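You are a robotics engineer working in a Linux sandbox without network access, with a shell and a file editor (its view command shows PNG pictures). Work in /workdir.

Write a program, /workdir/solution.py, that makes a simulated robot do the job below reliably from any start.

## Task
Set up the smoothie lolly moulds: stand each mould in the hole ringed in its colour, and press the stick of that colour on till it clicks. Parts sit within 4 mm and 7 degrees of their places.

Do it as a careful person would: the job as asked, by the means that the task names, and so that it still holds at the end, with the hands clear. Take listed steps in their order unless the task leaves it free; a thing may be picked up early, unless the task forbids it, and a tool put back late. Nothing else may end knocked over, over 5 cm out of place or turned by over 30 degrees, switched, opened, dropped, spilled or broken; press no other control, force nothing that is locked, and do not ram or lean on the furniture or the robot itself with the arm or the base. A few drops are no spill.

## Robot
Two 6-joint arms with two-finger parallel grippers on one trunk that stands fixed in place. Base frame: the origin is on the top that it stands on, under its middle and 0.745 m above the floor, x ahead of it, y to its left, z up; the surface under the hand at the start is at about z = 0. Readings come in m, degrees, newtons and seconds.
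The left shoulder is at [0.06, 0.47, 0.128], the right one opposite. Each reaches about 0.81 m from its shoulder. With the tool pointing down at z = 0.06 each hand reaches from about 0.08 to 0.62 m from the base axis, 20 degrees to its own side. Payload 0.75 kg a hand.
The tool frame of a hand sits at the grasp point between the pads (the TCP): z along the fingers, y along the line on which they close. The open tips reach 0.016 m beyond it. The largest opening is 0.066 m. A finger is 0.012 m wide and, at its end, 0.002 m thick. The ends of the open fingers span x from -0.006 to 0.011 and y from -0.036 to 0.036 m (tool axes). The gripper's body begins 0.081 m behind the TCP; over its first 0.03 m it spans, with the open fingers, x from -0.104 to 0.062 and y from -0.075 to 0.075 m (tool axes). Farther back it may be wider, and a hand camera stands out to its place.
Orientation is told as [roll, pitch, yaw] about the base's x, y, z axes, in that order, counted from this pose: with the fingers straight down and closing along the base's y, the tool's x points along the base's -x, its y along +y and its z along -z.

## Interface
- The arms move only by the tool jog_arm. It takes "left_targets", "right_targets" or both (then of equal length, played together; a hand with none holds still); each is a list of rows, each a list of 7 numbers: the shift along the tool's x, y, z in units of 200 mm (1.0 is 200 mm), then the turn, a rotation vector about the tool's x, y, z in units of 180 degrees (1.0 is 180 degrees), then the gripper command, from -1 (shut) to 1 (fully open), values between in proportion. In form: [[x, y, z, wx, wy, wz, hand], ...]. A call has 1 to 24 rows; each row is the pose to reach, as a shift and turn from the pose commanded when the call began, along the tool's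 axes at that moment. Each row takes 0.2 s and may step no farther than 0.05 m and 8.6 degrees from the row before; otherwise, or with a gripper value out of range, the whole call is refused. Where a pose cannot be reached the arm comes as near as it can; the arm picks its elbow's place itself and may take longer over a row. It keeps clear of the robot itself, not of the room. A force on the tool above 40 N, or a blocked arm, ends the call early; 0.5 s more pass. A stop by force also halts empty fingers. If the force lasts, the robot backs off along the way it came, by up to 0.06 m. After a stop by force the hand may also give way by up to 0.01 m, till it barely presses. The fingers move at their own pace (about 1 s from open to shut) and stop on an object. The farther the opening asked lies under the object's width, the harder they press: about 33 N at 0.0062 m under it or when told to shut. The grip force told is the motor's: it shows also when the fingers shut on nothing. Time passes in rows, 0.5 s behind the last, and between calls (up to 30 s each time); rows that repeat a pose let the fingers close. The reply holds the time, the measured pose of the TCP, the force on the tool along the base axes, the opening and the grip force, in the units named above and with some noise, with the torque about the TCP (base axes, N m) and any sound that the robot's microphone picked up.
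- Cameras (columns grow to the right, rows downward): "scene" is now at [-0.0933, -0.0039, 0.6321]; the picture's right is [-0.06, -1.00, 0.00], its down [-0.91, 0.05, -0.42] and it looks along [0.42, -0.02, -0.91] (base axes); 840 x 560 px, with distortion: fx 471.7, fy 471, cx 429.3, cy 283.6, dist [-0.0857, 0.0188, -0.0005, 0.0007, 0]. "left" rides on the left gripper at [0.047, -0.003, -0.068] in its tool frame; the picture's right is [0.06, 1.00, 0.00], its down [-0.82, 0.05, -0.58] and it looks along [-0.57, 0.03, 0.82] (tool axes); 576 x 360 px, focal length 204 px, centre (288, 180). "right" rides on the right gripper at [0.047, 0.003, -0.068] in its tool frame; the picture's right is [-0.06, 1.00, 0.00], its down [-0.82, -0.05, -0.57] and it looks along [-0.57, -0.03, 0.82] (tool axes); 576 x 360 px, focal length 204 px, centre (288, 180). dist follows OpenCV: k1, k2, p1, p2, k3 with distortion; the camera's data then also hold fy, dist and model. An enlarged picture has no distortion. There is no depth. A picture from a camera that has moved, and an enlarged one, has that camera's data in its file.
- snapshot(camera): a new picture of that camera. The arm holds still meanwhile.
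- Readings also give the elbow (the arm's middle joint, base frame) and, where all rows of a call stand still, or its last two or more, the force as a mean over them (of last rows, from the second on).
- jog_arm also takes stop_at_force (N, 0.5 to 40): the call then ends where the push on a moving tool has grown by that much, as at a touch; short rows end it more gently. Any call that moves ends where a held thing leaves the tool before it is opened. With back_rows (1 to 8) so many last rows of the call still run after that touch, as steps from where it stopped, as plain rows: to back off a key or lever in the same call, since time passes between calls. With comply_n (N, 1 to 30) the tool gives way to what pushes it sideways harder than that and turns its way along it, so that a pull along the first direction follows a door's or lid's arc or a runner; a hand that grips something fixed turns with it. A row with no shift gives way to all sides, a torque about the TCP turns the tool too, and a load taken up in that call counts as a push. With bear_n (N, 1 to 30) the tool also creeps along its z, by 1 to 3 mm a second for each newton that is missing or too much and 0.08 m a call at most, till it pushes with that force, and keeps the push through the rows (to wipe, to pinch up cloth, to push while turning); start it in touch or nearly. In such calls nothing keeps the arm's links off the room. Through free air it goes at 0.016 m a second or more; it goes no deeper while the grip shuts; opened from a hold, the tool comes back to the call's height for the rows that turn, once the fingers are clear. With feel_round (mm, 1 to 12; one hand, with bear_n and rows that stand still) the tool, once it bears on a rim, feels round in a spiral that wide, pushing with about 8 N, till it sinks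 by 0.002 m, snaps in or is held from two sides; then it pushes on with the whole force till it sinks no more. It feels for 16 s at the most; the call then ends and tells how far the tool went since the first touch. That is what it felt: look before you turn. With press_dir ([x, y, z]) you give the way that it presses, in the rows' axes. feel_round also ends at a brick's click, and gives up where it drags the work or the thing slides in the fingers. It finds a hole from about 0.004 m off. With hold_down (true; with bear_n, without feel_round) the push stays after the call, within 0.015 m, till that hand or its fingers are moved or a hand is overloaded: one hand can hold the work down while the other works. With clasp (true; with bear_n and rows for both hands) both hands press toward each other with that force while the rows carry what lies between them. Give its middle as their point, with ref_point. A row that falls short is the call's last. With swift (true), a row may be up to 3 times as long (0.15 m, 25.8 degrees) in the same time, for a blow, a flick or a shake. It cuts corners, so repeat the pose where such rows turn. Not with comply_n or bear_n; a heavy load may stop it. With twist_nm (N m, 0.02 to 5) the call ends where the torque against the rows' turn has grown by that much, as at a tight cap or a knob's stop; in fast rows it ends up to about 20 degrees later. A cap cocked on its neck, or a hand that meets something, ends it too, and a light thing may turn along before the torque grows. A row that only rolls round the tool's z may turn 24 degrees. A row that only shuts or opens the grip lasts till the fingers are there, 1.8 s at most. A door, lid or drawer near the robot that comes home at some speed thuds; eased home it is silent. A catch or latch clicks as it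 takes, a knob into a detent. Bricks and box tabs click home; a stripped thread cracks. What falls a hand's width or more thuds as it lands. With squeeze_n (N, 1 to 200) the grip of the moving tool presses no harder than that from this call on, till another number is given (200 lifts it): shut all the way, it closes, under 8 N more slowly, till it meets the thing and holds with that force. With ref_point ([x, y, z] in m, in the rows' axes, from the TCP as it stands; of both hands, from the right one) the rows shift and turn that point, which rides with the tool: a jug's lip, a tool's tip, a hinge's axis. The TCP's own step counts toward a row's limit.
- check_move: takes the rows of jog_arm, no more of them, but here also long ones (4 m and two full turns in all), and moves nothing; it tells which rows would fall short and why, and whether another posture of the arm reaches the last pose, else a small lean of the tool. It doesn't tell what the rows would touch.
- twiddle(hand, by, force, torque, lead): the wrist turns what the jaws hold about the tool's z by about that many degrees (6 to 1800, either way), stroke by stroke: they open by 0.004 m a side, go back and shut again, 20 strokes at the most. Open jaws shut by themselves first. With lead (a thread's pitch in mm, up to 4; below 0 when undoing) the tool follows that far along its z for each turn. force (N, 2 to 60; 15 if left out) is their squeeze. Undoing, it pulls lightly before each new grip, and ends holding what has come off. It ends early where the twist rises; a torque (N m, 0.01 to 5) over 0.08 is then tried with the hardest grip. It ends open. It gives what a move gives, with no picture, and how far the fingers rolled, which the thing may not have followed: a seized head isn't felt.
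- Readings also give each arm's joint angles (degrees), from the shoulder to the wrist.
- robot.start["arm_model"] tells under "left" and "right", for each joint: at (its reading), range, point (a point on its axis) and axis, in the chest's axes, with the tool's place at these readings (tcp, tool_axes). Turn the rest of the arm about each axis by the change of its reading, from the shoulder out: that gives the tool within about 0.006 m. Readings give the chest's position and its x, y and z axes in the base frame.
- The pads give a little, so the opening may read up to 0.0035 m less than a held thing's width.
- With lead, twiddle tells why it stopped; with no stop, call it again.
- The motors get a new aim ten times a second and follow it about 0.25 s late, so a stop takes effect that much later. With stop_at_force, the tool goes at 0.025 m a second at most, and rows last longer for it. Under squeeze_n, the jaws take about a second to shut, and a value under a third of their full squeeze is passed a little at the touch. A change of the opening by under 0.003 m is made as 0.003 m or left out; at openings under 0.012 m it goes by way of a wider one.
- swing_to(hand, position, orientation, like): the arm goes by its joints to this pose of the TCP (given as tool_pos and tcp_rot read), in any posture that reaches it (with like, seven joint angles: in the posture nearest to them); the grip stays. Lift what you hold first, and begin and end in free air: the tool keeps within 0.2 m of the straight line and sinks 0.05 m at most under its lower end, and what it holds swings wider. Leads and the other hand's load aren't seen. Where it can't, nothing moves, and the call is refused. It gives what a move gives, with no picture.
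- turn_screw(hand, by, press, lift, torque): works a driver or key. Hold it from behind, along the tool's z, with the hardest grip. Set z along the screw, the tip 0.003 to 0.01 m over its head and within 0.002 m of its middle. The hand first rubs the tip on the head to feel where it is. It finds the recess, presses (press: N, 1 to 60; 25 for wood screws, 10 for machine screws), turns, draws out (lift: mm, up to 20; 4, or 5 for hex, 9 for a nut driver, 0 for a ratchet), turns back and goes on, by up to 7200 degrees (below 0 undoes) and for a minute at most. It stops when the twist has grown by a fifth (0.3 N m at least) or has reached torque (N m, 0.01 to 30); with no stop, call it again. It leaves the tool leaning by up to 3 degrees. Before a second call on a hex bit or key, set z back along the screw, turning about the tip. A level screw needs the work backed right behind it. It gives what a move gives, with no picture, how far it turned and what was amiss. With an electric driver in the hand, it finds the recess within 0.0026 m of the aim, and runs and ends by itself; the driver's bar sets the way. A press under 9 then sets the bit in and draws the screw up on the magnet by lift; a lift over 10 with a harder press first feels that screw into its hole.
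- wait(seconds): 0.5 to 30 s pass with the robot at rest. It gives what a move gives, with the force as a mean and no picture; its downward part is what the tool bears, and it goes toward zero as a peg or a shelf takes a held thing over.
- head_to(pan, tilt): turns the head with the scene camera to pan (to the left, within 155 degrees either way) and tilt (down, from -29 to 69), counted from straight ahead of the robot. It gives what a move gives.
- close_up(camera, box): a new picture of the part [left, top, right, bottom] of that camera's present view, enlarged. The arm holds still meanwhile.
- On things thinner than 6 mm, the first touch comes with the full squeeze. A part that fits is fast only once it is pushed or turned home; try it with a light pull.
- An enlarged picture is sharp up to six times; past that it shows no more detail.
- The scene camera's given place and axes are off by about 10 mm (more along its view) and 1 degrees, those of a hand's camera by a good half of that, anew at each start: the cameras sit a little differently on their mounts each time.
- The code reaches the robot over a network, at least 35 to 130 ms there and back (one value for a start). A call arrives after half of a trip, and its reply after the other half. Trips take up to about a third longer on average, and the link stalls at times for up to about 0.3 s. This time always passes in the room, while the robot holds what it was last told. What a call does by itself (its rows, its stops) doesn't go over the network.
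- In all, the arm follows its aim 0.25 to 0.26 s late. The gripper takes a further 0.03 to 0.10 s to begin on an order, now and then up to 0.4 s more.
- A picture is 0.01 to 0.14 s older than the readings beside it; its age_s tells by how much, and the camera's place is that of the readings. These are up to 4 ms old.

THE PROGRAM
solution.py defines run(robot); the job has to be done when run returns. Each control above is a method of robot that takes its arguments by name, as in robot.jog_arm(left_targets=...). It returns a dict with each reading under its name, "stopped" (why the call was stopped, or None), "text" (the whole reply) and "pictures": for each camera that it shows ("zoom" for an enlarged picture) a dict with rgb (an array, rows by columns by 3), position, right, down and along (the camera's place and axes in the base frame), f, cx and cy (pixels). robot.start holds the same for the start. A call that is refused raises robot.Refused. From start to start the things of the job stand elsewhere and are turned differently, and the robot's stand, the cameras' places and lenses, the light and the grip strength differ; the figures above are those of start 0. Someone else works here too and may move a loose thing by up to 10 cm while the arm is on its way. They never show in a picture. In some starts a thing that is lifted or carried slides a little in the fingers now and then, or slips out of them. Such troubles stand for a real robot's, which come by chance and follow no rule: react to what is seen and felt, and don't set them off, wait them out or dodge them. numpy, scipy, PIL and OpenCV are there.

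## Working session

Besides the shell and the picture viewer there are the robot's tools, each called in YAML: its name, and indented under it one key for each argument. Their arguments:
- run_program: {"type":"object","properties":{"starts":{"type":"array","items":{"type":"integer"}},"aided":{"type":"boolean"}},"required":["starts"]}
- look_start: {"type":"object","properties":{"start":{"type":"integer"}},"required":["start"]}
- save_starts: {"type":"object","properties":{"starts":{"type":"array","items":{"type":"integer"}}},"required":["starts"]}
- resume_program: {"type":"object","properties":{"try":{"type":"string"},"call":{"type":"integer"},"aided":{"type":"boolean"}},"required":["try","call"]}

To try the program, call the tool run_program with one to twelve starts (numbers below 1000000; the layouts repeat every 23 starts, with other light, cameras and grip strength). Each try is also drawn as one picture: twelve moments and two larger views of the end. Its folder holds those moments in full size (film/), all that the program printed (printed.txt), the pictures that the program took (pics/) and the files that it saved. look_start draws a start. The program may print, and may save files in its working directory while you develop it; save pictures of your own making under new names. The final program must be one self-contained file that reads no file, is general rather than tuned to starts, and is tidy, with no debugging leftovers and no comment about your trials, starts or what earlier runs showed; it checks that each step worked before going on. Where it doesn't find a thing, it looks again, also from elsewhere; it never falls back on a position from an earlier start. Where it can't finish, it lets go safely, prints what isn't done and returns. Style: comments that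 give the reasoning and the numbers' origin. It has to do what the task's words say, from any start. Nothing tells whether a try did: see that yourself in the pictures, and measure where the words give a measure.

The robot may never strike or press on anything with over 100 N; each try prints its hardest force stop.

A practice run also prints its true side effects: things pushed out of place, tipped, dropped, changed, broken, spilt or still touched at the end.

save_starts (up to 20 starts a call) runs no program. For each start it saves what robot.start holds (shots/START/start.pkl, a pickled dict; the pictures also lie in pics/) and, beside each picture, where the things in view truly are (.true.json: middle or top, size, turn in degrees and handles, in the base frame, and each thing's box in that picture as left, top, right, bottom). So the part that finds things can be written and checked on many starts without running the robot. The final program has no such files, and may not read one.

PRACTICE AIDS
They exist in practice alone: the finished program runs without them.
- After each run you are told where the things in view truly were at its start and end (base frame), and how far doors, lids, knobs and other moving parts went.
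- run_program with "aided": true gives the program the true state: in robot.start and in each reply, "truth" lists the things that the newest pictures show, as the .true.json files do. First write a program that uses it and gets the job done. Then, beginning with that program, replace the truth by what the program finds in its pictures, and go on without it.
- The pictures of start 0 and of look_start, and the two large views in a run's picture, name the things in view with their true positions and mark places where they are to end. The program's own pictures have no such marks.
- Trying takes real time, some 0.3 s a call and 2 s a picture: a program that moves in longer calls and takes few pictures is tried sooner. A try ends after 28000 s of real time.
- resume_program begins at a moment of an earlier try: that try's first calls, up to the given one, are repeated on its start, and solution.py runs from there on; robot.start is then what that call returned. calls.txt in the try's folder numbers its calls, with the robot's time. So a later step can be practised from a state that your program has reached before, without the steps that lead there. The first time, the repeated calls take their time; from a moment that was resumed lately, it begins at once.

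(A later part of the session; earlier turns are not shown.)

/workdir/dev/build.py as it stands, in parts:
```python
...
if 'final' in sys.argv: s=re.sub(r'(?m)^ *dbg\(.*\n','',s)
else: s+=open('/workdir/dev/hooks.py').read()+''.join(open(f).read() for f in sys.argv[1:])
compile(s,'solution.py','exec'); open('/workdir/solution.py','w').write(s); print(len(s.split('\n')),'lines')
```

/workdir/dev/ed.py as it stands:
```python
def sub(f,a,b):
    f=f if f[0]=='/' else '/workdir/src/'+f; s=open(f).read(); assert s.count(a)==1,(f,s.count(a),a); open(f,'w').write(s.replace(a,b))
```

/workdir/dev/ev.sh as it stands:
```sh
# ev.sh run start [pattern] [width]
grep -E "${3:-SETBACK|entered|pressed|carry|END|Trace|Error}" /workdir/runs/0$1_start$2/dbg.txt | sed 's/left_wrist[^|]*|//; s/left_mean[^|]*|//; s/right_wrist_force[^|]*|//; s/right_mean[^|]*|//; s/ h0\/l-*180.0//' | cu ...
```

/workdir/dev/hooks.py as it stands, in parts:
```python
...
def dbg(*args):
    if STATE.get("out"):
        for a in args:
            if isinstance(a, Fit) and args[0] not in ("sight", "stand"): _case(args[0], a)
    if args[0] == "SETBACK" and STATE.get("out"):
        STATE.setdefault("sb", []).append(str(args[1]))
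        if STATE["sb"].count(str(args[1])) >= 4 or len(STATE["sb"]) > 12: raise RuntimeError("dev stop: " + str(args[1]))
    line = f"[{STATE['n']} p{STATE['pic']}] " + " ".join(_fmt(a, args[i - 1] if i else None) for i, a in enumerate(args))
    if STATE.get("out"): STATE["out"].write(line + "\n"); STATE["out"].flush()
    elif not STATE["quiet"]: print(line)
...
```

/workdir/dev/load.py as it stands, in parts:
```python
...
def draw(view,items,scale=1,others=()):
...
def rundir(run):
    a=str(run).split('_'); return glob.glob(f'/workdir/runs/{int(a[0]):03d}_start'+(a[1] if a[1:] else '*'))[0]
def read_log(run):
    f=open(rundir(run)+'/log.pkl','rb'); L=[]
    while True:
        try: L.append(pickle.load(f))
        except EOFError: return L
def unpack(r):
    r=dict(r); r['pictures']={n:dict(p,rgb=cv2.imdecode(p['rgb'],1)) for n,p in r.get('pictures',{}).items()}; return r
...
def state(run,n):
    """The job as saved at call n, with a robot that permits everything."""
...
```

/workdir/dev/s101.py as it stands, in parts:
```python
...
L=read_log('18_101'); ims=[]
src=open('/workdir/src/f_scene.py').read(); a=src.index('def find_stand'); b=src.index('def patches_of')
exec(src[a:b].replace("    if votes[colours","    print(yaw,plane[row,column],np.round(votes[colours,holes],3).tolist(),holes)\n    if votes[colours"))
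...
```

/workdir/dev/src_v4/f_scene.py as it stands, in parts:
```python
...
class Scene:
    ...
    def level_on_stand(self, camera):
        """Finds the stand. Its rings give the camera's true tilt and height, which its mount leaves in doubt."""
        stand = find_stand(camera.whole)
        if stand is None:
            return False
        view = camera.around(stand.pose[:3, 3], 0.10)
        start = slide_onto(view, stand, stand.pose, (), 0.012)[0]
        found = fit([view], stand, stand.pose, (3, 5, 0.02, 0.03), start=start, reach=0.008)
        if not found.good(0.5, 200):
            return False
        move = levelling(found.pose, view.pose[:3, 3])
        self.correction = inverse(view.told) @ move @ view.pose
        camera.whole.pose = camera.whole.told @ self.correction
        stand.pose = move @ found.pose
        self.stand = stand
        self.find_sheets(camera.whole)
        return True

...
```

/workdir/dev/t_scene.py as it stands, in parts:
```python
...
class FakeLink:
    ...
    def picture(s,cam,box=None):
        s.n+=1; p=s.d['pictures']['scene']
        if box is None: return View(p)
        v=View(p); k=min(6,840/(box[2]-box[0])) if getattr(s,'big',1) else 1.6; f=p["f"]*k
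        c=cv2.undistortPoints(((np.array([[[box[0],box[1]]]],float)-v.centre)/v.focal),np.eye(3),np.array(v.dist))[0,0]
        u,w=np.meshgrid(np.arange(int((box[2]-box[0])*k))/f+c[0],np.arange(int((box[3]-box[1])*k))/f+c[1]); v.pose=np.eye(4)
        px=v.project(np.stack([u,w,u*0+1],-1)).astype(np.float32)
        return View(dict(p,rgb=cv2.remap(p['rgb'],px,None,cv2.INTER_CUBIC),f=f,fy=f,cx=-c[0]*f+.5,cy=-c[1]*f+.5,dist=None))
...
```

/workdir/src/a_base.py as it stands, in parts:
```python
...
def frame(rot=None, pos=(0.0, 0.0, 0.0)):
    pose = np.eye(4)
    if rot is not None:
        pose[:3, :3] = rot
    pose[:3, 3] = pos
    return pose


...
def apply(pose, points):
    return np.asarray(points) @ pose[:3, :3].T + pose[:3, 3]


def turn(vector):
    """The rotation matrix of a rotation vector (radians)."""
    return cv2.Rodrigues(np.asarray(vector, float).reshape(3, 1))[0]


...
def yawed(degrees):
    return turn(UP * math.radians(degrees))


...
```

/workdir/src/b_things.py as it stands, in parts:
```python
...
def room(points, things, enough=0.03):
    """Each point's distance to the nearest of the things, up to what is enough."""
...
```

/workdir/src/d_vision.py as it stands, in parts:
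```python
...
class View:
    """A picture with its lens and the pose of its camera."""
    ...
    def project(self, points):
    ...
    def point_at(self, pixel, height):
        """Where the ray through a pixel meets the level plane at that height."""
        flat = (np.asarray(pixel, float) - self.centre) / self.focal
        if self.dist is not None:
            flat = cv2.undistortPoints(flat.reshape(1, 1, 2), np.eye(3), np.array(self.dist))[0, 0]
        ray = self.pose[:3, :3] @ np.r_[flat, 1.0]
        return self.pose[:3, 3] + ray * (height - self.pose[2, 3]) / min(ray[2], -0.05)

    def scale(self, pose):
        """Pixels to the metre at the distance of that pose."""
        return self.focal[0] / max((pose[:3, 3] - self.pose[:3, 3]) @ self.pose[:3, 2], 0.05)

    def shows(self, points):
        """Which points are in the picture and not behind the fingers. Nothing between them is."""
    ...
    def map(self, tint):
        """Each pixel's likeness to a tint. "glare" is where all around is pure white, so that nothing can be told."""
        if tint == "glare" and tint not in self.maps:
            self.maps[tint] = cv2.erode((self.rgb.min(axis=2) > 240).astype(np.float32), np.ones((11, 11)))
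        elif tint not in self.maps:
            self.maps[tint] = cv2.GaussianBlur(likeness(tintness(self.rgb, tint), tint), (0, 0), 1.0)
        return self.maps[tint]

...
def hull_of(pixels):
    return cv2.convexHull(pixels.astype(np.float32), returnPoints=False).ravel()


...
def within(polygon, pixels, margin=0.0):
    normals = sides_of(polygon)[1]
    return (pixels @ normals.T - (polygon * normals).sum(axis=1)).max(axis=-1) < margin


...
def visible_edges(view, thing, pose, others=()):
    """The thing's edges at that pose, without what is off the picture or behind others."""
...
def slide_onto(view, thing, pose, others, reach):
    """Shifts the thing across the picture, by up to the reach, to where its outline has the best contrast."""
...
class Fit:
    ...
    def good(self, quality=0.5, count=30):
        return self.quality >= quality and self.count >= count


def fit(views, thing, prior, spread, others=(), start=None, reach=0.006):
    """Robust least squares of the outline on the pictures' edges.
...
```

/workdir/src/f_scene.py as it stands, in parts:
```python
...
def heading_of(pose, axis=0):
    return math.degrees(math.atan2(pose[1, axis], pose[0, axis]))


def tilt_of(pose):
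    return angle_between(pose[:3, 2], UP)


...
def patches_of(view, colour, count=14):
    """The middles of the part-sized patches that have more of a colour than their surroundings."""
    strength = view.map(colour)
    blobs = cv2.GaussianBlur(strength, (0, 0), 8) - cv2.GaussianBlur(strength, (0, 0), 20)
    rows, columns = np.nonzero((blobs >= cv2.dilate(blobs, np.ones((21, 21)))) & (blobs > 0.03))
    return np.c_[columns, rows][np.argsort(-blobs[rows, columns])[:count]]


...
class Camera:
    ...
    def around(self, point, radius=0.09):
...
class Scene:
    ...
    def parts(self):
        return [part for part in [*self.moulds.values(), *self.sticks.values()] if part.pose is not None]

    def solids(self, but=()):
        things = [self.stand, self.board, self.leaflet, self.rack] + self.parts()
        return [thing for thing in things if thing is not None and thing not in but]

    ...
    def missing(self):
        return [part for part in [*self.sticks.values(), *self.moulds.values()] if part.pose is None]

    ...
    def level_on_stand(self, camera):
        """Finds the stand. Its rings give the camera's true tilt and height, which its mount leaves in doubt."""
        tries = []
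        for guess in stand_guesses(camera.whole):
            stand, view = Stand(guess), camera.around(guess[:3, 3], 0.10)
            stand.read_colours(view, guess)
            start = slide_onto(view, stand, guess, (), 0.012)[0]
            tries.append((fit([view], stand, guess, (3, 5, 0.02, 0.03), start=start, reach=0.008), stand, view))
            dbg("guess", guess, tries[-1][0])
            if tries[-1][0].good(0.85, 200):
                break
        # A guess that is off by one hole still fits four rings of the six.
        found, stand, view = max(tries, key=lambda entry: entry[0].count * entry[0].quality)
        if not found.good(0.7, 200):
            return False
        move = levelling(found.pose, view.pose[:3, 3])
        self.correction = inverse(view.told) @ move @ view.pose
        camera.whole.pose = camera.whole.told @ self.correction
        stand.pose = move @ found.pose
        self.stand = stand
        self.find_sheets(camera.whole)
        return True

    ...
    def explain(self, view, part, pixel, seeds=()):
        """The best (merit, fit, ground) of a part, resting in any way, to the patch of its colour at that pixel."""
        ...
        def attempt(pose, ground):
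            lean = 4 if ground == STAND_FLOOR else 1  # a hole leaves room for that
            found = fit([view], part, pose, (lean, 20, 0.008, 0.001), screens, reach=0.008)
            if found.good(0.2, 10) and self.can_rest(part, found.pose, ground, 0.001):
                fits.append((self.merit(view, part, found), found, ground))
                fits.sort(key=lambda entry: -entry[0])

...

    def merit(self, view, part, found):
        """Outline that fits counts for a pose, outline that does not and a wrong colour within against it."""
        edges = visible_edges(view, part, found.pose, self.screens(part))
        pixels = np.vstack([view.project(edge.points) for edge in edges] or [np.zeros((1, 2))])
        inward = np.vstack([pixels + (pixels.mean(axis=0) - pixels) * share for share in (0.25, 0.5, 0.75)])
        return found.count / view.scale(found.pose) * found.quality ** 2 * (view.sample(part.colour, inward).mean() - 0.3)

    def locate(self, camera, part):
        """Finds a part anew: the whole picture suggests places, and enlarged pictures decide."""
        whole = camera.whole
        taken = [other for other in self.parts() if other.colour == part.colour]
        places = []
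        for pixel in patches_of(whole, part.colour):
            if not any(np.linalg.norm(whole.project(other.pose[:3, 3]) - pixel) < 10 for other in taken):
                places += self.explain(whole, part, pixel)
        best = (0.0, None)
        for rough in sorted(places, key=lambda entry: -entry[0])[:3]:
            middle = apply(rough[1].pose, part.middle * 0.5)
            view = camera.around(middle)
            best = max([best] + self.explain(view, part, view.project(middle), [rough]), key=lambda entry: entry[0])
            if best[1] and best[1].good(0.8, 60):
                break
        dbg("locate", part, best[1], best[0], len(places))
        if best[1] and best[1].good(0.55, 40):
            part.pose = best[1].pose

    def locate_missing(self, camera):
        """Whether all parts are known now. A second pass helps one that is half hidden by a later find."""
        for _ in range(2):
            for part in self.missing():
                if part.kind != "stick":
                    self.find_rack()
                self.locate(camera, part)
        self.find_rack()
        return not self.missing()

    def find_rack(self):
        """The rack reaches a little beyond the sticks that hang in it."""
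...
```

```bash
cd /workdir; python3 - <<'E'
import sys; sys.path.insert(0,'dev')
from ed import sub
sub('f_scene.py',"if not found.good(0.7, 200):","if not found.good(0.5, 200):")
sub('/workdir/dev/t_scene.py',"k=min(6,840/(box[2]-box[0])) if getattr(s,'big',1) else 1.6;","k=1.6;")
sub('/workdir/dev/hooks.py','not in ("sight", "stand")','not in ("sight", "stand", "guess")')
E
python3 dev/build.py
```

```text
2077 lines
```

run_program:
  starts: [101,1097,1001,1068]
  aided: true

```text
start 101: the program ran to its end; ended at 559 s after 376 calls; force stops 0; side effects: none; picture: runs/025_start101/film.png
truly, at the start (base frame, m): red lolly mould middle [0.393, 0.067, 0.055], turned -141.0 degrees; orange lolly mould middle [0.144, 0.205, 0.043], turned -7.0 degrees; yellow lolly mould middle [0.296, 0.15, 0.055], turned -90.0 degrees; green lolly mould middle [0.455, 0.271, 0.043], turned -46.0 degrees; blue lolly mould middle [0.224, 0.173, 0.055], turned -154.0 degrees; purple lolly mould middle [0.388, 0.232, 0.055], turned 81.0 degrees; red lolly stick middle [0.296, -0.285, 0.076], turned -102.0 degrees; orange lolly stick middle [0.371, -0.285, 0.076], turned -79.0 degrees; yellow lolly stick middle [0.221, -0.205, 0.076], turned -86.0 degrees; green lolly stick middle [0.221, -0.285, 0.076], turned -93.0 degrees; blue lolly stick middle [0.296, -0.205, 0.076], turned -100.0 degrees; purple lolly stick middle [0.371, -0.205, 0.076], turned -77.0 degrees; lolly stand middle [0.276, -0.03, 0.037], turned -90.0 degrees; grey drying board middle [0.296, -0.03, 0.039], turned -90.0 degrees; lolly leaflet middle [0.561, -0.046, 0.133], turned -91.0 degrees; green towel middle [0.361, -0.568, 0.021], its own corners [[0.401, -0.657,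 0.001], [0.326, -0.655, 0.004], [0.271, -0.626, 0.003], [0.399, -0.492, 0.002]], 21% lying open
truly, at the end (base frame, m): red lolly mould middle [0.242, 0.038, 0.061], turned -127.0 degrees; orange lolly mould middle [0.243, -0.031, 0.061], turned -9.0 degrees; yellow lolly mould middle [0.243, -0.098, 0.061], turned -138.0 degrees; green lolly mould middle [0.31, 0.037, 0.061], turned -76.0 degrees; blue lolly mould middle [0.311, -0.029, 0.061], turned -160.0 degrees; purple lolly mould middle [0.311, -0.097, 0.061], turned 49.0 degrees; red lolly stick middle [0.242, 0.038, 0.097], turned -90.0 degrees; orange lolly stick middle [0.243, -0.031, 0.097], turned -90.0 degrees; yellow lolly stick middle [0.243, -0.098, 0.097], turned -90.0 degrees; green lolly stick middle [0.31, 0.037, 0.097], turned -90.0 degrees; blue lolly stick middle [0.311, -0.029, 0.097], turned -90.0 degrees; purple lolly stick middle [0.311, -0.097, 0.097], turned -91.0 degrees; green towel middle [0.361, -0.568, 0.021], its own corners [[0.401, -0.657, 0.001], [0.326, -0.655, 0.004], [0.271, -0.626, 0.003], [0.399, -0.492, 0.002]], 21% lying open
All six moulds stand in their holes, with their sticks clicked on.

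start 1097: the program ran to its end; ended at 691 s after 474 calls; force stops 0; side effects: none; picture: runs/025_start1097/film.png
truly, at the start (base frame, m): red lolly mould middle [0.355, 0.085, 0.055], turned 87.0 degrees; orange lolly mould middle [0.181, 0.391, 0.018], turned -8.0 degrees; yellow lolly mould middle [0.355, 0.004, 0.055], turned -36.0 degrees; green lolly mould middle [0.317, 0.255, 0.055], turned -173.0 degrees; blue lolly mould middle [0.062, 0.194, 0.018], turned 91.0 degrees; purple lolly mould middle [0.39, 0.344, 0.043], turned 92.0 degrees; red lolly stick middle [0.246, -0.235, 0.076], turned -102.0 degrees; orange lolly stick middle [0.321, -0.235, 0.076], turned -79.0 degrees; yellow lolly stick middle [0.171, -0.155, 0.076], turned -86.0 degrees; green lolly stick middle [0.171, -0.235, 0.076], turned -93.0 degrees; blue lolly stick middle [0.246, -0.155, 0.076], turned -100.0 degrees; purple lolly stick middle [0.321, -0.155, 0.076], turned -77.0 degrees; green towel middle [0.311, -0.518, 0.021], its own corners [[0.351, -0.607, 0.001], [0.276, -0.605, 0.004], [0.221, -0.576, 0.003], [0.349, -0.442, 0.002]], 21% lying open; lolly leaflet middle [0.511, 0.0, 0.133], turned -89.0 degrees; lolly stand middle [0.226, 0.02, 0.037], turned -90.0 degrees; grey drying board middle [0.246, 0.02, 0.039], turned -90.0 degrees
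truly, at the end (base frame, m): red lolly mould middle [0.192, 0.089, 0.061], turned 59.0 degrees; orange lolly mould middle [0.193, 0.019, 0.061], turned 43.0 degrees; yellow lolly mould middle [0.192, -0.048, 0.061], turned 26.0 degrees; green lolly mould middle [0.261, 0.089, 0.061], turned 171.0 degrees; blue lolly mould middle [0.26, 0.02, 0.061], turned 134.0 degrees; purple lolly mould middle [0.26, -0.049, 0.061], turned 19.0 degrees; red lolly stick middle [0.192, 0.089, 0.097], turned -89.0 degrees; orange lolly stick middle [0.193, 0.019, 0.097], turned -89.0 degrees; yellow lolly stick middle [0.192, -0.048, 0.097], turned -90.0 degrees; green lolly stick middle [0.261, 0.089, 0.097], turned -91.0 degrees; blue lolly stick middle [0.26, 0.02, 0.097], turned -90.0 degrees; purple lolly stick middle [0.26, -0.049, 0.097], turned -90.0 degrees; green towel middle [0.311, -0.518, 0.021], its own corners [[0.351, -0.607, 0.001], [0.276, -0.605, 0.004], [0.221, -0.576, 0.003], [0.349, -0.442, 0.002]], 21% lying open
All six moulds stand in their holes, with their sticks clicked on.

start 1001: the program ran to its end; ended at 555 s after 403 calls; force stops 0; side effects: none; picture: runs/025_start1001/film.png
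truly, at the start (base frame, m): red lolly mould middle [0.41, 0.001, 0.055], turned 145.0 degrees; orange lolly mould middle [0.146, 0.198, 0.043], turned -179.0 degrees; yellow lolly mould middle [0.391, -0.137, 0.055], turned -141.0 degrees; green lolly mould middle [0.418, 0.213, 0.055], turned -4.0 degrees; blue lolly mould middle [0.275, 0.129, 0.055], turned -115.0 degrees; purple lolly mould middle [0.33, 0.293, 0.018], turned -10.0 degrees; red lolly stick middle [0.296, -0.335, 0.076], turned -102.0 degrees; orange lolly stick middle [0.371, -0.335, 0.076], turned -79.0 degrees; yellow lolly stick middle [0.221, -0.255, 0.076], turned -86.0 degrees; green lolly stick middle [0.221, -0.335, 0.076], turned -93.0 degrees; blue lolly stick middle [0.296, -0.255, 0.076], turned -100.0 degrees; purple lolly stick middle [0.371, -0.255, 0.076], turned -77.0 degrees; lolly stand middle [0.276, -0.08, 0.037], turned -90.0 degrees; grey drying board middle [0.296, -0.08, 0.039], turned -90.0 degrees; lolly leaflet middle [0.574, -0.061, 0.133], turned -88.0 degrees; green towel middle [0.361, -0.618, 0.021], its own corners [[0.402, -0.706, 0.001], [0.326, -0.705, 0.004], [0.271, -0.676, 0.003], [0.399, -0.542, 0.002]], 21% lying open
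truly, at the end (base frame, m): red lolly mould middle [0.242, -0.011, 0.061], turned 127.0 degrees; orange lolly mould middle [0.242, -0.08, 0.061], turned 174.0 degrees; yellow lolly mould middle [0.242, -0.148, 0.061], turned -135.0 degrees; green lolly mould middle [0.31, -0.012, 0.061], turned -36.0 degrees; blue lolly mould middle [0.31, -0.08, 0.061], turned -117.0 degrees; purple lolly mould middle [0.309, -0.148, 0.061], turned -164.0 degrees; red lolly stick middle [0.242, -0.011, 0.097], turned -90.0 degrees; orange lolly stick middle [0.242, -0.08, 0.097], turned -90.0 degrees; yellow lolly stick middle [0.242, -0.148, 0.097], turned -90.0 degrees; green lolly stick middle [0.31, -0.012, 0.097], turned -90.0 degrees; blue lolly stick middle [0.31, -0.08, 0.097], turned -90.0 degrees; purple lolly stick middle [0.309, -0.148, 0.097], turned -91.0 degrees; green towel middle [0.361, -0.618, 0.021], its own corners [[0.402, -0.706, 0.001], [0.326, -0.705, 0.004], [0.271, -0.676, 0.003], [0.399, -0.542, 0.002]], 21% lying open
All six moulds stand in their holes, with their sticks clicked on.

start 1068: the program ran to its end; ended at 586 s after 411 calls; force stops 0; side effects: none; picture: runs/025_start1068/film.png
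truly, at the start (base frame, m): red lolly mould middle [0.412, 0.153, 0.055], turned -144.0 degrees; orange lolly mould middle [0.29, 0.328, 0.043], turned -150.0 degrees; yellow lolly mould middle [0.287, 0.182, 0.055], turned -156.0 degrees; green lolly mould middle [0.4, 0.229, 0.055], turned -157.0 degrees; blue lolly mould middle [0.101, 0.139, 0.018], turned -88.0 degrees; purple lolly mould middle [0.409, 0.323, 0.043], turned -128.0 degrees; red lolly stick middle [0.296, -0.285, 0.076], turned -102.0 degrees; orange lolly stick middle [0.371, -0.285, 0.076], turned -79.0 degrees; yellow lolly stick middle [0.221, -0.205, 0.076], turned -86.0 degrees; green lolly stick middle [0.221, -0.285, 0.076], turned -93.0 degrees; blue lolly stick middle [0.296, -0.205, 0.076], turned -100.0 degrees; purple lolly stick middle [0.371, -0.205, 0.076], turned -77.0 degrees; lolly stand middle [0.276, -0.03, 0.037], turned -90.0 degrees; grey drying board middle [0.296, -0.03, 0.039], turned -90.0 degrees; lolly leaflet middle [0.567, -0.04, 0.133], turned -89.0 degrees
truly, at the end (base frame, m): red lolly mould middle [0.242, 0.039, 0.061], turned -144.0 degrees; orange lolly mould middle [0.242, -0.03, 0.061], turned 147.0 degrees; yellow lolly mould middle [0.242, -0.099, 0.061], turned 160.0 degrees; green lolly mould middle [0.31, 0.038, 0.061], turned 172.0 degrees; blue lolly mould middle [0.31, -0.03, 0.061], turned 4.0 degrees; purple lolly mould middle [0.31, -0.098, 0.061], turned 178.0 degrees; red lolly stick middle [0.242, 0.039, 0.097], turned -90.0 degrees; orange lolly stick middle [0.242, -0.03, 0.097], turned -90.0 degrees; yellow lolly stick middle [0.242, -0.098, 0.097], turned -90.0 degrees; green lolly stick middle [0.31, 0.038, 0.097], turned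 -92.0 degrees; blue lolly stick middle [0.31, -0.03, 0.097], turned -90.0 degrees; purple lolly stick middle [0.31, -0.098, 0.097], turned -90.0 degrees; green towel middle [0.361, -0.568, 0.021], its own corners [[0.402, -0.656, 0.001], [0.326, -0.655, 0.004], [0.271, -0.626, 0.003], [0.399, -0.492, 0.002]], 21% lying open
All six moulds stand in their holes, with their sticks clicked on.
```

```bash
cd /workdir; for s in 101 1097; do echo == $s; bash dev/ev.sh 25 $s "guess|stand q|SETB|calibrated" 110 | head -20; bash dev/ev.sh 25 $s "confirm|locate" 60 | grep -E "q0\.[0-7]|None" | head; done; for s in 114 92; do echo == $s; sed -n '/DROPPED.*stick/,$p' runs/018_start$s/dbg.txt | grep -vE "confirm.* q(0\.[89]|1)" | cut -c1-200 | head -24; done
```

```text
== 101
[4 p2] guess [267. -45.  62.] q1.00 n635
[6 p4] stand q1.00 n565 [ 0. -0. -0.]
[33 p23] calibrated left [0.5 0.2 0.4 0.2 0.9 0.4 0.3] [  1.3   0.3   0.8  -4.1  -0.2  -1.6   0.2  -0.6  -0.1 
[37 p25] stand q1.00 n565 [ 0. -0. -0.]
[53 p32] calibrated right [0.5 0.3 0.6 0.4 0.4 0.3 0.3] [ -1.3  -0.3   0.6   3.6   0.5  -2.8   0.   -0.1  -0.1
[57 p34] stand q1.00 n565 [ 0.  0. -0.]
[69 p38] goal stand q1.00 n70 d[ 0.1 -0.2  0.1] tilt0.0
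[75 p39] goal stand q1.00 n102 d[0.2 0.3 0.3] tilt0.0
[92 p44] goal stand q1.00 n152 d[0.1 0.2 0.3] tilt0.0
[95 p45] goal stand q1.00 n171 d[ 0.3 -0.2  0.5] tilt0.0
[111 p50] goal stand q1.00 n127 d[-0.2  0.4  0. ] tilt0.1
[115 p51] goal stand q1.00 n133 d[-0.1  0.1  0.2] tilt0.1
[135 p56] goal stand q1.00 n83 d[ 0.1  0.2 -0. ] tilt0.0
[142 p57] goal stand q1.00 n98 d[ 0.  -0.1  0.1] tilt0.1
[162 p62] goal stand q0.93 n87 d[ 0.   0.3 -0.2] tilt0.0
[168 p63] goal stand q0.89 n100 d[ 0.1  0.  -0.1] tilt0.0
[191 p68] goal stand q1.00 n56 d[ 0.   0.1 -0.2] tilt0.0
[195 p69] goal stand q1.00 n50 d[-0.1  0.  -0.2] tilt0.1
[370 p108] stand q0.99 n286 [ 0.1  0.1 -0. ]
[375 p113] confirm orange-lolly q0.61 n92 d[-1.7  0.2 -0.1] 
== 1097
[4 p2] guess [231.   9.  62.] h3/l180.0 q1.00 n641
[6 p4] stand q1.00 n573 [ 0.   0.1 -0. ]
[41 p31] calibrated left [0.4 0.3 0.3 0.1 0.3 0.4 0.3] [-0.2  0.2  0.2 -0.7  0.5 -2.4  0.4 -0.3  0.  -0.1 -3.9
[44 p33] stand q1.00 n573 [-0. -0. -0.]
[59 p40] calibrated right [0.4 0.3 0.3 0.4 0.3 0.3] [ 0.6 -0.4 -0.  -1.1  1.  -0.9 -0.2  0.4  0.   6.2 -2.3  0
[62 p42] stand q1.00 n573 [ 0.  0. -0.]
[89 p57] goal stand q1.00 n114 d[ 0.4 -0.1  0.2] tilt0.0
[92 p58] goal stand q1.00 n138 d[0.6 0.4 0.2] tilt0.0
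[144 p68] goal stand q0.97 n75 d[ 0.2  0.1 -0. ] tilt0.1
[151 p69] goal stand q0.96 n140 d[0.2 0.3 0.5] tilt0.2
[170 p74] goal stand q1.00 n153 d[0.1 0.1 0.5] tilt0.1
[177 p75] goal stand q0.99 n149 d[0.  0.  0.7] tilt0.0
[204 p80] goal stand q0.99 n91 d[ 0.2 -0.4 -0.1] tilt0.0
[209 p81] goal stand q1.00 n89 d[ 0.  -0.3  0.1] tilt0.0
[262 p91] goal stand q1.00 n56 d[-0.1 -0.2  0.1] tilt0.0
[265 p92] goal stand q1.00 n70 d[0.  0.1 0.3] tilt0.1
[281 p97] goal stand q0.79 n68 d[0.2 0.  0.3] tilt0.0
[284 p98] goal stand q0.72 n64 d[ 0.1 -0.1  0.5] tilt0.1
[468 p142] stand q0.98 n279 [ 0.1  0.  -0. ]
[13 p11] locate orange-stick None 0 10
[22 p20] locate orange-mould q0.75 n176 tilt85.5 TRUE-err[-1
[26 p24] locate orange-stick None 0 9
[67 p46] locate orange-stick None 0 10
[70 p49] locate orange-stick None 0 10
[75 p53] locate orange-stick q0.78 n135 tilt0.6 TRUE-err[-2.
[472 p146] confirm yellow-lolly q0.64 n100 d[-1.3  0.5 -0. ]
[473 p147] confirm orange-lolly q0.61 n89 d[-1.2  0.4 -0. ] 
== 114
[338 p106] DROPPED blue-stick [ 244.7 -117.1  213. ] h88/l-0.7 {'name': 'blue lolly stick', 'centre': [0.347, -0.154, 0.039], 'size': [0.049, 0.049, 0.106], 'yaw': -141.0, 'tilt': 114, 'foot_top_z': [
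[338 p106] SETBACK simulated slip
[342 p108] stand q1.00 n328 [ 0.  0. -0.]
[353 p119] locate blue-stick q0.61 n136 tilt114.3 TRUE-err[-0.3 -1.  -1.1] t114 0.008389 1
[353 p119] carry purple-stick right 0.2264 [ 320.6 -201.2  106.1] h-255/l0.0 [258.6 -96.8 104.5] h-0/l180.0
[355 p120] spot purple-stick q0.82 n56 d[-0.7  0.4 -0.8] tilt0.4 TRUE-err[-0.5  0.3 -1.7] t0
[357 p121] spot purple-stick q0.79 n63 d[ 0.1 -0.2  0.4] tilt0.2 TRUE-err[-0.3  0.1 -1.3] t0
[361 p121] at grasp [-0.   0.  -0.2]
[362 p121] gripped 0.0109 31.1
[364 p122] hold purple-stick q0.74 n51 d[ 0.1 -0.1  0.6] tilt0.5 TRUE-err[-0.8  0.6 -0.8] t0 [ 1.9  0.1 22.4] h90/l-0.4
[366 p123] hold purple-stick q0.78 n53 d[ 0.  -0.1  0.5] tilt0.6 TRUE-err[ 0.1  0.8 -0.2] t1 [ 2.   0.1 21.9] h90/l-0.6
[366 p123] goal purple-mould q0.89 n41 d[ 0.4 -0.1 -0.1] tilt0.4 TRUE-err[ 0.3 -0.6  0.4] t0
[368 p123] over goal [-0.2  0.3 -0.6]
[370 p124] hold purple-stick q0.72 n48 d[ 0.1  0.  -0.1] tilt0.3 TRUE-err[-0.4 -0.1 -0.4] t0 [ 2.  0. 22.] h90/l-0.7
[370 p124] goal purple-mould q0.81 n13 d[ 0.3 -0.4 -0. ] tilt0.4 TRUE-err[ 0.2 -0.9  0.5] t0
[376 p124] entered [0.4 2.1 3.8]
[377 p124] pressed 4 [ 0.6  2.  -0.2] {'snap'}
[381 p125] spot purple-lolly q0.89 n58 d[ 1.   1.2 -1. ] tilt1.0 TRUE-err[-0.4 -0.2 -1.6] t0
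[383 p125] carry red-stick right 1.366 [ 246.6 -281.4  107. ] h79/l24.0 [191.6  39.  104. ] h-0/l180.0
[385 p126] spot red-stick q0.83 n76 d[-0.1  0.9 -1. ] tilt0.3 TRUE-err[ 0.2  0.7 -2. ] t0
[387 p127] spot red-stick q0.93 n99 d[-0.2 -0.4  0.8] tilt0.6 TRUE-err[ 0.1  0.3 -1.2] t0
[389 p127] at grasp [-0.3  0.   0.1]
[390 p127] gripped 0.0109 31.1
[392 p128] hold red-stick q0.96 n106 d[ 0.1 -0.1  0.6] tilt1.0 TRUE-err[-0.2 -0.  -0.4] t0 [11.9  0.  19.7] h90/l24.0
== 92
[315 p104] DROPPED purple-stick [ 307.4 -101.7  202.5] h-260/l-0.6 {'name': 'purple lolly stick', 'centre': [0.358, -0.013, 0.038], 'size': [0.049, 0.049, 0.106], 'yaw': 11.0, 'tilt': 107, 'foot_top_z
[315 p104] SETBACK simulated slip
[319 p106] stand q1.00 n329 [ 0.1  0.1 -0. ]
[329 p116] locate purple-stick q0.68 n172 tilt70.0 TRUE-err[ 4.9 -0.9 -6.1] t107 0.01628 1
[330 p116] carry purple-stick right 1.981 [360.4  23.3  51.9] h-255/l15.0 [ 176.3 -226.1   83.2] h-60/l180.0
[333 p117] spot purple-stick q0.11 n13 d[10.8 -1.9 -0.1] tilt69.9 TRUE-err[15.6 -2.8 -6.2] t107
[333 p117] SETBACK the purple stick is not where it was expected
[338 p119] stand q1.00 n329 [ 0. -0. -0.]
[345 p126] confirm purple-stick q0.75 n195 d[ 0.2  1.1 -0.2] tilt73.3 TRUE-err[ 4.8 -0.  -5.8] t107
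[349 p129] carry purple-stick right 3.152 [361.5  25.1  50.6] h-257/l15.0 [ 176.3 -226.1   83.2] h-60/l180.0
[352 p130] spot purple-stick q0.11 n14 d[-10.2 -10.1  -0. ] tilt73.3 TRUE-err[ -5.1 -10.   -5.7] t107
[352 p130] SETBACK the purple stick is not where it was expected
[357 p132] stand q1.00 n328 [-0. -0. -0.]
[364 p139] confirm purple-stick q0.77 n203 d[ 0.1  0.5 -0.1] tilt74.6 TRUE-err[ 4.6  0.5 -5.6] t107
[368 p142] carry purple-stick left 4.568 [361.   30.   49.1] h-259/l-12.0 [ 326.3 -146.1   83.4] h90/l-180.0
[371 p143] spot purple-stick q0.47 n67 d[-0.4  2.1 -0.5] tilt74.8 TRUE-err[ 1.   2.6 -5.9] t107
[371 p143] SETBACK the purple stick is not where it was expected
[376 p145] stand q1.00 n328 [ 0. -0. -0.]
[383 p152] confirm purple-stick q0.78 n206 d[ 0.1 -0.  -0.1] tilt74.7 TRUE-err[ 4.6  0.4 -5.5] t107
[387 p155] carry purple-stick left 5.974 [361.1  30.   49. ] h-259/l-12.0 [ 326.3 -146.1   83.4] h90/l-180.0
[390 p156] spot purple-stick q0.45 n63 d[-0.7  2.6 -0.3] tilt74.8 TRUE-err[ 0.7  3.  -5.8] t107
[390 p156] Traceback (most recent call last):
  File "solution.py", line 1941, in work
    if not self.carry_next():
```

```bash
cd /workdir; for s in 103 97 104 106 94; do echo == $s; sed -n '/DROPPED.*stick/,$p' runs/018_start$s/dbg.txt | c=$(grep -m1 -oE 'DROPPED [a-z]+-stick' runs/018_start$s/dbg.txt | sed 's/DROPPED //; s/-stick//') awk '{if ($0 ~ ENVIRON["c"] || $0 ~ /EVENT|SETBACK|MOVED/) print}' | sed "s/{'name.*centre/centre/; s/'size[^]]*]//; s/TRUE-err/E/" | cut -c1-150 | head -17; done
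```

```text
== 103
[345 p105] DROPPED purple-stick [ 369.1 -298.6  201.7] h-253/l-0.3 centre': [0.331, -0.37, 0.104], , 'yaw': -8.0, 'tilt': 108, 'foot_top_z': [0.054, 0
[345 p105] SETBACK simulated slip
[350 p108] confirm purple-mould q0.96 n216 d[-0.1  0.1  0.1] tilt0.3 E[-0.7  0.   0.8] t0
[359 p117] locate purple-stick None 0 1
[360 p118] locate purple-stick None 0 1
[363 p120] locate purple-stick q1.00 n18 tilt114.0 E[ 58.  -48.2 -66. ] t108 0.00339 1
[364 p121] locate purple-stick q1.00 n18 tilt114.0 E[ 58.  -48.2 -66. ] t108 0.003397 1
[367 p123] locate purple-stick q0.38 n72 tilt69.1 E[-0.4 -9.7 -7. ] t108 0.001521 1
[368 p124] locate purple-stick q0.37 n71 tilt69.3 E[-0.3 -9.5 -7. ] t108 0.001442 1
[371 p126] locate purple-stick q0.41 n83 tilt69.6 E[ 5.5 -7.1 -7.1] t108 0.001989 1
[372 p127] locate purple-stick q0.42 n84 tilt69.3 E[ 5.4 -7.3 -7.1] t108 0.002164 1
[374 p128] locate purple-stick None 0 0
[374 p128] locate purple-stick None 0 0
[377 p130] locate purple-stick None 0 1
[378 p131] locate purple-stick None 0 1
[382 p133] locate purple-stick q0.67 n83 tilt69.3 E[ -6.4 -17.2  -7.2] t108 0.01111 1
[383 p133] carry purple-stick right 1.701 [ 341.3 -360.8  112.3] h66/l-45.0 [ 310.4 -204.3  104.8] h-0/l180.0
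== 97
[401 p114] DROPPED orange-stick [ 316.4 -195.   180.1] h-259/l31.7 centre': [0.307, -0.202, 0.13], , 'yaw': -80.0, 'tilt': 1, 'foot_top_z': [0.077, 0.
[401 p114] SETBACK simulated slip
[404 p115] hold orange-stick q0.15 n22 d[-0.1 -0.9  0.6] tilt4.4 E[-0.2  2.3 18.7] t2 [16.2  0.3 17.5] h90/l-35.9
[404 p115] SETBACK the orange stick does not sit right in the fingers
[406 p115] MOVED orange lolly stick jog_arm [0.305, -0.203, 0.206] 1 -79 -> [0.332, -0.335, 0.078] 151 98
[407 p115] MOVED orange lolly stick jog_arm [0.332, -0.335, 0.078] 151 98 -> [0.363, -0.394, 0.026] 111 -22
[415 p122] confirm orange-mould q0.95 n210 d[-0.2 -0.   0.2] tilt0.5 E[0.1 0.4 0.4] t0
[420 p127] locate orange-stick q0.41 n96 tilt69.0 E[ 6.6  9.3 -6. ] t111 0.002181 3
[423 p130] locate orange-stick q0.38 n89 tilt69.2 E[ 5.6  1.1 -6.1] t111 0.001743 3
[428 p134] locate orange-stick None 0 5
[431 p137] locate orange-stick None 0 5
[436 p141] locate orange-stick q0.46 n102 tilt69.3 E[ 3.9  1.4 -6. ] t111 0.00328 4
[439 p144] locate orange-stick q0.45 n100 tilt69.4 E[ 3.9  1.2 -6. ] t111 0.003096 4
[444 p148] locate orange-stick None 0 6
[447 p151] locate orange-stick None 0 6
[452 p155] locate orange-stick q0.53 n102 tilt114.3 E[-200.5  428.4   62.1] t111 0.004459 8
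[455 p158] locate orange-stick q0.50 n102 tilt114.2 E[-200.5  428.4   62.1] t111 0.003805 8
== 104
[346 p108] DROPPED red-stick [ 290.9 -179.7  213.2] h85/l-1.1 centre': [0.297, -0.214, 0.05], , 'yaw': -93.0, 'tilt': 50, 'foot_top_z': [-0.006, 0.106
[346 p108] SETBACK simulated slip
[356 p116] confirm red-mould q0.97 n215 d[0.6 0.4 0.2] tilt0.6 E[-0.2 -0.2  0.4] t0
[358 p118] locate red-stick None 0 0
[358 p118] locate red-stick None 0 0
[362 p121] locate red-stick q0.57 n93 tilt115.0 E[-82.  202.8  38.3] t50 0.005332 2
[384 p126] entered [-0.4  0.5  4.3]
[409 p132] entered [1.8 1.2 5.5]
[423 p141] confirm red-mould q0.99 n194 d[-0.  -0.   0.1] tilt0.6 E[-0.1 -0.2  0.3] t0
[424 p142] confirm red-stick q0.62 n92 d[ 5.4 -0.1 -0.2] tilt117.3 E[-77.6 201.7  38.4] t51
== 106
[331 p103] DROPPED purple-stick [ 295.2 -146.6  200.1] h-262/l-0.7 centre': [0.295, -0.145, 0.065], , 'yaw': -72.0, 'tilt': 1, 'foot_top_z': [0.012, 0
[331 p103] SETBACK simulated slip
[336 p106] confirm purple-mould q1.00 n225 d[-0.  -0.1  0.1] tilt0.6 E[0.3 0.5 0.5] t0
[345 p115] locate purple-stick q0.62 n55 tilt114.3 E[ 18.6  -5.7 -26.7] t1 0.005117 1
[441 p136] confirm purple-mould q0.97 n217 d[-0.1  0.   0.1] tilt0.5 E[0.3 0.5 0.5] t0
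[447 p142] confirm purple-stick q0.65 n62 d[ 0.3 -0.7  0.1] tilt114.0 E[ 18.9  -5.3 -26.7] t0
== 94
[306 p96] DROPPED green-stick [252.2  83.4 202.7] h-269/l23.0 centre': [0.26, 0.081, 0.103], , 'yaw': -80.0, 'tilt': 2, 'foot_top_z': [0.049, 0.157]}
[306 p96] SETBACK simulated slip
[314 p101] confirm green-mould q0.31 n68 d[ 0.7 -0.5  0.1] tilt0.2 E[ 0.5 -0.3 -0.2] t0
[323 p110] locate green-stick q0.79 n129 tilt1.8 E[ 2.3  0.8 -3.7] t2 0.01809 1
[323 p110] locate green-mould None 0 0
[323 p110] locate green-mould None 0 0
[325 p111] locate green-mould None 0 0
[325 p111] locate green-mould None 0 0
[327 p112] locate green-mould None 0 0
[327 p112] locate green-mould None 0 0
[331 p115] locate green-mould q0.37 n43 tilt85.0 E[  34.5 -605.1  -43. ] t0 6.178e-05 2
[333 p117] locate green-mould None 0 2
[335 p118] locate green-mould None 0 0
[335 p118] locate green-mould None 0 0
[337 p119] locate green-mould None 0 0
[337 p119] locate green-mould None 0 0
[343 p123] locate green-mould q0.49 n29 tilt85.0 E[-13.   16.   18.9] t0 0.001609 3
```

```bash
cd /workdir; cat dev/l88.py; cat > /tmp/e2.py <<'E'
import sys; sys.path.insert(0,'/workdir/dev')
from ed import sub
F='f_scene.py'
s=open('/workdir/src/'+F).read(); a=s.index('    def locate(self'); b=s.index('    def locate_missing')
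s=s[:a]+'''    def lodged(self, part, pose, doubt):
        """Whether a part at that pose touches something and sinks into nothing, give or take the doubt."""
        points = apply(pose, np.vstack(part.pieces))
        return abs(min(room(points, self.solids((part,))).min(), points[:, 2].min())) < doubt

    def tumbled(self, view, part, pixel):
        """Like explain, for a part that has fallen and leans at any angle. Its apparent size tells its height."""
        screens, guesses, fits = self.screens(part), [], []
        for tilt, height in itertools.product(np.linspace(0, math.pi, 9), (0.035, 0.065, 0.1, 0.13)):
            for heading in np.linspace(0, 360, int(1 + 15 * math.sin(tilt)), endpoint=False):
                rot = yawed(heading) @ turn([0, tilt, 0])
                pose, contrast = slide_onto(view, part, frame(rot, view.point_at(pixel, height) - rot @ part.middle), screens, 0.03)
                if contrast > 0.1 and self.lodged(part, pose, 0.025):
                    guesses.append((contrast * self.merit(view, part, pose), pose))
        for _, guess in sorted(guesses, key=lambda entry: -entry[0])[:10]:
            for spin in (0, 90) if part.kind == "stick" else (0,):
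                found = fit([view], part, guess @ frame(yawed(spin)), (20, 20, 0.02, 0.02), screens, reach=0.008)
                found = fit([view], part, found.pose, (20, 20, 0.01, 0.01), screens, reach=0.005)
                if found.good(0.6, 60) and self.lodged(part, found.pose, 0.007):
                    fits.append((self.merit(view, part, found.pose) * found.quality ** 3, found))
        return sorted(fits, key=lambda entry: -entry[0])[:1]

    def without_known(self, view, colour):
        """Rubs the parts that are known out of a picture's map of their colour."""
        for part in self.parts():
            if part.colour == colour and view.shows(part.pose[:3, 3]):
                for piece in part.pieces:
                    pixels = view.project(apply(part.pose, piece))
                    cv2.fillConvexPoly(view.map(colour), np.rint(pixels[hull_of(pixels)]).astype(np.int32), 0)
        return view

    def locate(self, camera, part, tumbled):
        """Finds a part anew: the whole picture suggests places, and enlarged pictures decide."""
        whole = self.without_known(camera.whole, part.colour)
        patches = patches_of(whole, part.colour)
        places = sorted((entry for pixel in patches for entry in self.explain(whole, part, pixel)), key=lambda entry: -entry[0])

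        def closer_looks():
            for rough in places[:3]:
                middle = apply(rough[1].pose, part.middle * 0.5)
                view = self.without_known(camera.around(middle), part.colour)
                yield from self.explain(view, part, view.project(middle), [rough])
            points = [whole.point_at(pixel, 0.06) for pixel in patches] if tumbled else []
            for point in [point for point in points if room(point[None], [self.leaflet])[0] > 0][:4]:
                view = self.without_known(camera.around(point), part.colour)
                # With its added freedom it has to fit clearly better than a plain way of resting.
                yield from ((0.85 * merit, found) for merit, found in self.tumbled(view, part, view.project(point)))

        best = (0.0, None)
        for entry in closer_looks():
            best = max(best, entry, key=lambda entry: entry[0])
            if best[1] and best[1].good(0.8, 60):
                break
        dbg("locate", part, best[1], best[0], len(places))
        if best[1] and best[1].good(0.55, 40):
            part.pose = best[1].pose

'''+s[b:]
open('/workdir/src/'+F,'w').write(s)
sub(F,'''        for _ in range(2):
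            for part in self.missing():
                if part.kind != "stick":
                    self.find_rack()
                self.locate(camera, part)
''','''        for _ in range(2):
            for part in self.missing():
                if part.kind != "stick":
                    self.find_rack()
                self.locate(camera, part, self.rack is not None)
''')
sub(F,'''fits.append((self.merit(view, part, found), found, ground))''','''fits.append((self.merit(view, part, found.pose) * found.quality ** 3, found, ground))''')
sub(F,'''    def merit(self, view, part, found):
        """Outline that fits counts for a pose, outline that does not and a wrong colour within against it."""
        edges = visible_edges(view, part, found.pose, self.screens(part))
''','''    def merit(self, view, part, pose):
        """The length of outline that a pose shows, weighed by how much of the part's colour lies within."""
        edges = visible_edges(view, part, pose, self.screens(part))
''')
sub(F,'''found.count / view.scale(found.pose) * found.quality ** 2 * (view''','''len(pixels) / view.scale(pose) * (view''')
E
python3 /tmp/e2.py
cat > dev/t_tumble.py <<'E'
from load import *
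import load,re
# tumbled() on recorded close-ups that show the dropped stick
def cases(run):
    txt=open(rundir(run)+'/dbg.txt').read()
    L=None
    for m in re.finditer(r'\[(\d+) p\d+\] DROPPED (\w+)-(stick)',txt):
        n0=int(m[1]); L=L or read_log(run)
        ns=sorted(int(re.findall(r'state(\d+)',f)[0]) for f in glob.glob(rundir(run)+'/state*.pkl'))
        j=state(run,max(n for n in ns if n<=n0)); sc=j.scene; part=sc.sticks[m[2]]; part.pose=None
        T={}
        for n,(name,k,r) in enumerate(L):
            for t in r.get('truth') or []: T[t['name']]=t
            if n>n0+1 and name=='close_up' and k['camera']=='scene':
                t=T[f'{m[2]} lolly stick']; st=T['lolly stand']; sp=sc.stand.pose
                c=yawed(heading_of(sp))@(np.array(t['centre'])-np.r_[st['centre'][:2],.062])+sp[:3,3]
                v=View(unpack(r)['pictures']['zoom']); v.pose=v.told@sc.correction
                if (np.abs(v.project(c)-[420,280])<[300,140]).all():
                    yield run,n,sc,part,v,c,t; break
if __name__=='__main__':
  ims=[]
  for run in sys.argv[1:]:
    for run,n,sc,part,v,c,t in cases(run):
        t0=time.time(); r=sc.tumbled(sc.without_known(v,part.colour),part,v.project(c)+[10,10]); t1=time.time(); e=sc.explain(v,part,v.project(c))
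        def d(r): return r and f'm{r[0][0]:.4f} q{r[0][1].quality:.2f} n{r[0][1].count} tilt{tilt_of(r[0][1].pose):.0f} err{np.round((apply(r[0][1].pose,[0,0,-.008])-c)*1000)}'
        print(run,n,part,'true',t['tilt'],'| free',d(r),f'{t1-t0:.1f}s | rest',d(e))
        im=draw(v,[(part,r[0][1].pose)] if r else [],1,sc.screens(part))[:560,:840]; ims.append(cv2.resize(im,(630,420)))
  ims+=[ims[0]*0]*(-len(ims)%3)
  cv2.imwrite('/tmp/show.png',np.vstack([np.hstack(ims[i:i+3]) for i in range(0,len(ims),3)]))
E
cd dev; python3 t_tumble.py 18_114 18_92 18_103 18_97 18_104 18_106 18_94 18_102 18_95
```

```text
from load import *
import load
# locate a mould with the recorded whole picture and recorded zooms (the nearest that holds the point)
run=sys.argv[1]; upto=int(sys.argv[2]); L=read_log(run)
exec(open('t_scene.py').read().split('def one')[0].replace("STATE['quiet']=True",""))
def mk(n): return View(list(unpack(L[n][2])['pictures'].values())[0])
class RL(FakeLink):
    def picture(s,cam,box=None):
        if box is None: return super().picture(cam)
        c=[(np.abs(np.array(L[n][1]['box'])-box).max(),n) for n in range(1,upto) if L[n][0]=='close_up']
        if min(c)[0]<60: return mk(min(c)[1])
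        print('   (fake zoom)'); return super().picture(cam,box)
n0=[n for n in range(1,20) if L[n][0]=='snapshot'][0]
STATE['truth']={t['name']:t for t in L[0][2]['truth'] if isinstance(t,dict)}
class J: pass
j=STATE['job']=J(); sc=j.scene=Scene(RL(unpack(L[n0][2])),[A(.47),A(-.47)]); t=time.time()
sc.level_on_stand(Camera(sc.head_picture)); sc.survey(); print([(str(p),round(heading_of(p.pose,2))) for p in sc.parts() if tilt_of(p.pose)>45],time.time()-t)
if len(sys.argv)>3:
    col=sys.argv[3]; part=sc.moulds[col]; part.pose=None; v=sc.head_picture(None)
    m=(v.map(col)*255).astype(np.uint8); im=cv2.cvtColor(m,cv2.COLOR_GRAY2BGR); items=[]
    for i,p in enumerate(patches_of(v,col)):
        E=sc.explain(v,part,p); print(i,p,[(round(m,4),round(f.quality,2),f.count,round(heading_of(f.pose,2)),round(tilt_of(f.pose))) for m,f,_ in E]); cv2.putText(im,str(i),tuple(map(int,p)),0,.5,(0,0,255)); items+=[(part,f.pose) for m,f,_ in E]
    cv2.imwrite('/tmp/show.png',np.hstack([im,draw(v,items,1)]))
    t=tintness(v.rgb,col); print(t[252:268:3,195:245:6]); print(t[225:245:4,195:245:6])
    cam=Camera(sc.head_picture); rough=sc.explain(v,part,[232,266])[0]; z=cam.around(apply(rough[1].pose,part.middle*.5))
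    f=fit([z],part,rough[1].pose,(1,20,.008,.001),sc.screens(part),reach=.008); print(f.quality,f.count,sc.merit(z,part,f),sc.can_rest(part,f.pose,rough[2],.001),rough[2])
    print([str(o) for o in sc.parts()], [np.linalg.norm(v.project(o.pose[:3,3])-[232,266]) for o in sc.parts() if o.colour==col])
    cv2.imwrite('/tmp/show.png',draw(z,[(part,f.pose)],1))
18_114 343 blue stick true 114 | free m0.0121 q0.67 n133 tilt115 err[ 3. -2. -4.] 4.9s | rest m0.0112 q0.67 n129 tilt114 err[-0. -1. -1.]
18_92 320 purple stick true 107 | free m0.0305 q0.80 n184 tilt74 err[ 6.  0. -7.] 4.8s | rest m0.0205 q0.72 n160 tilt70 err[ 5. -1. -6.]
18_103 357 purple stick true 108 | free m0.0096 q0.69 n161 tilt75 err[ 1. -2. -3.] 4.7s | rest []
18_97 418 orange stick true 111 | free [] 4.6s | rest []
18_104 351 red stick true 50 | free [] 4.6s | rest m0.0023 q0.49 n38 tilt114 err[ 10.   9. -12.]
18_106 335 purple stick true 1 | free m0.0229 q0.89 n104 tilt0 err[ 0. -0. -1.] 3.8s | rest m0.0058 q0.66 n46 tilt114 err[ 19.  -6. -27.]
18_94 313 green stick true 2 | free [] 4.5s | rest m0.0025 q0.65 n24 tilt114 err[ 42. -11. -65.]
18_102 418 orange stick true 0 | free [] 4.0s | rest m0.0270 q0.94 n191 tilt1 err[ 0. -0. -1.]
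18_95 329 blue stick true 0 | free [] 4.2s | rest m0.0266 q0.92 n164 tilt0 err[ 1. -0. -1.]
```

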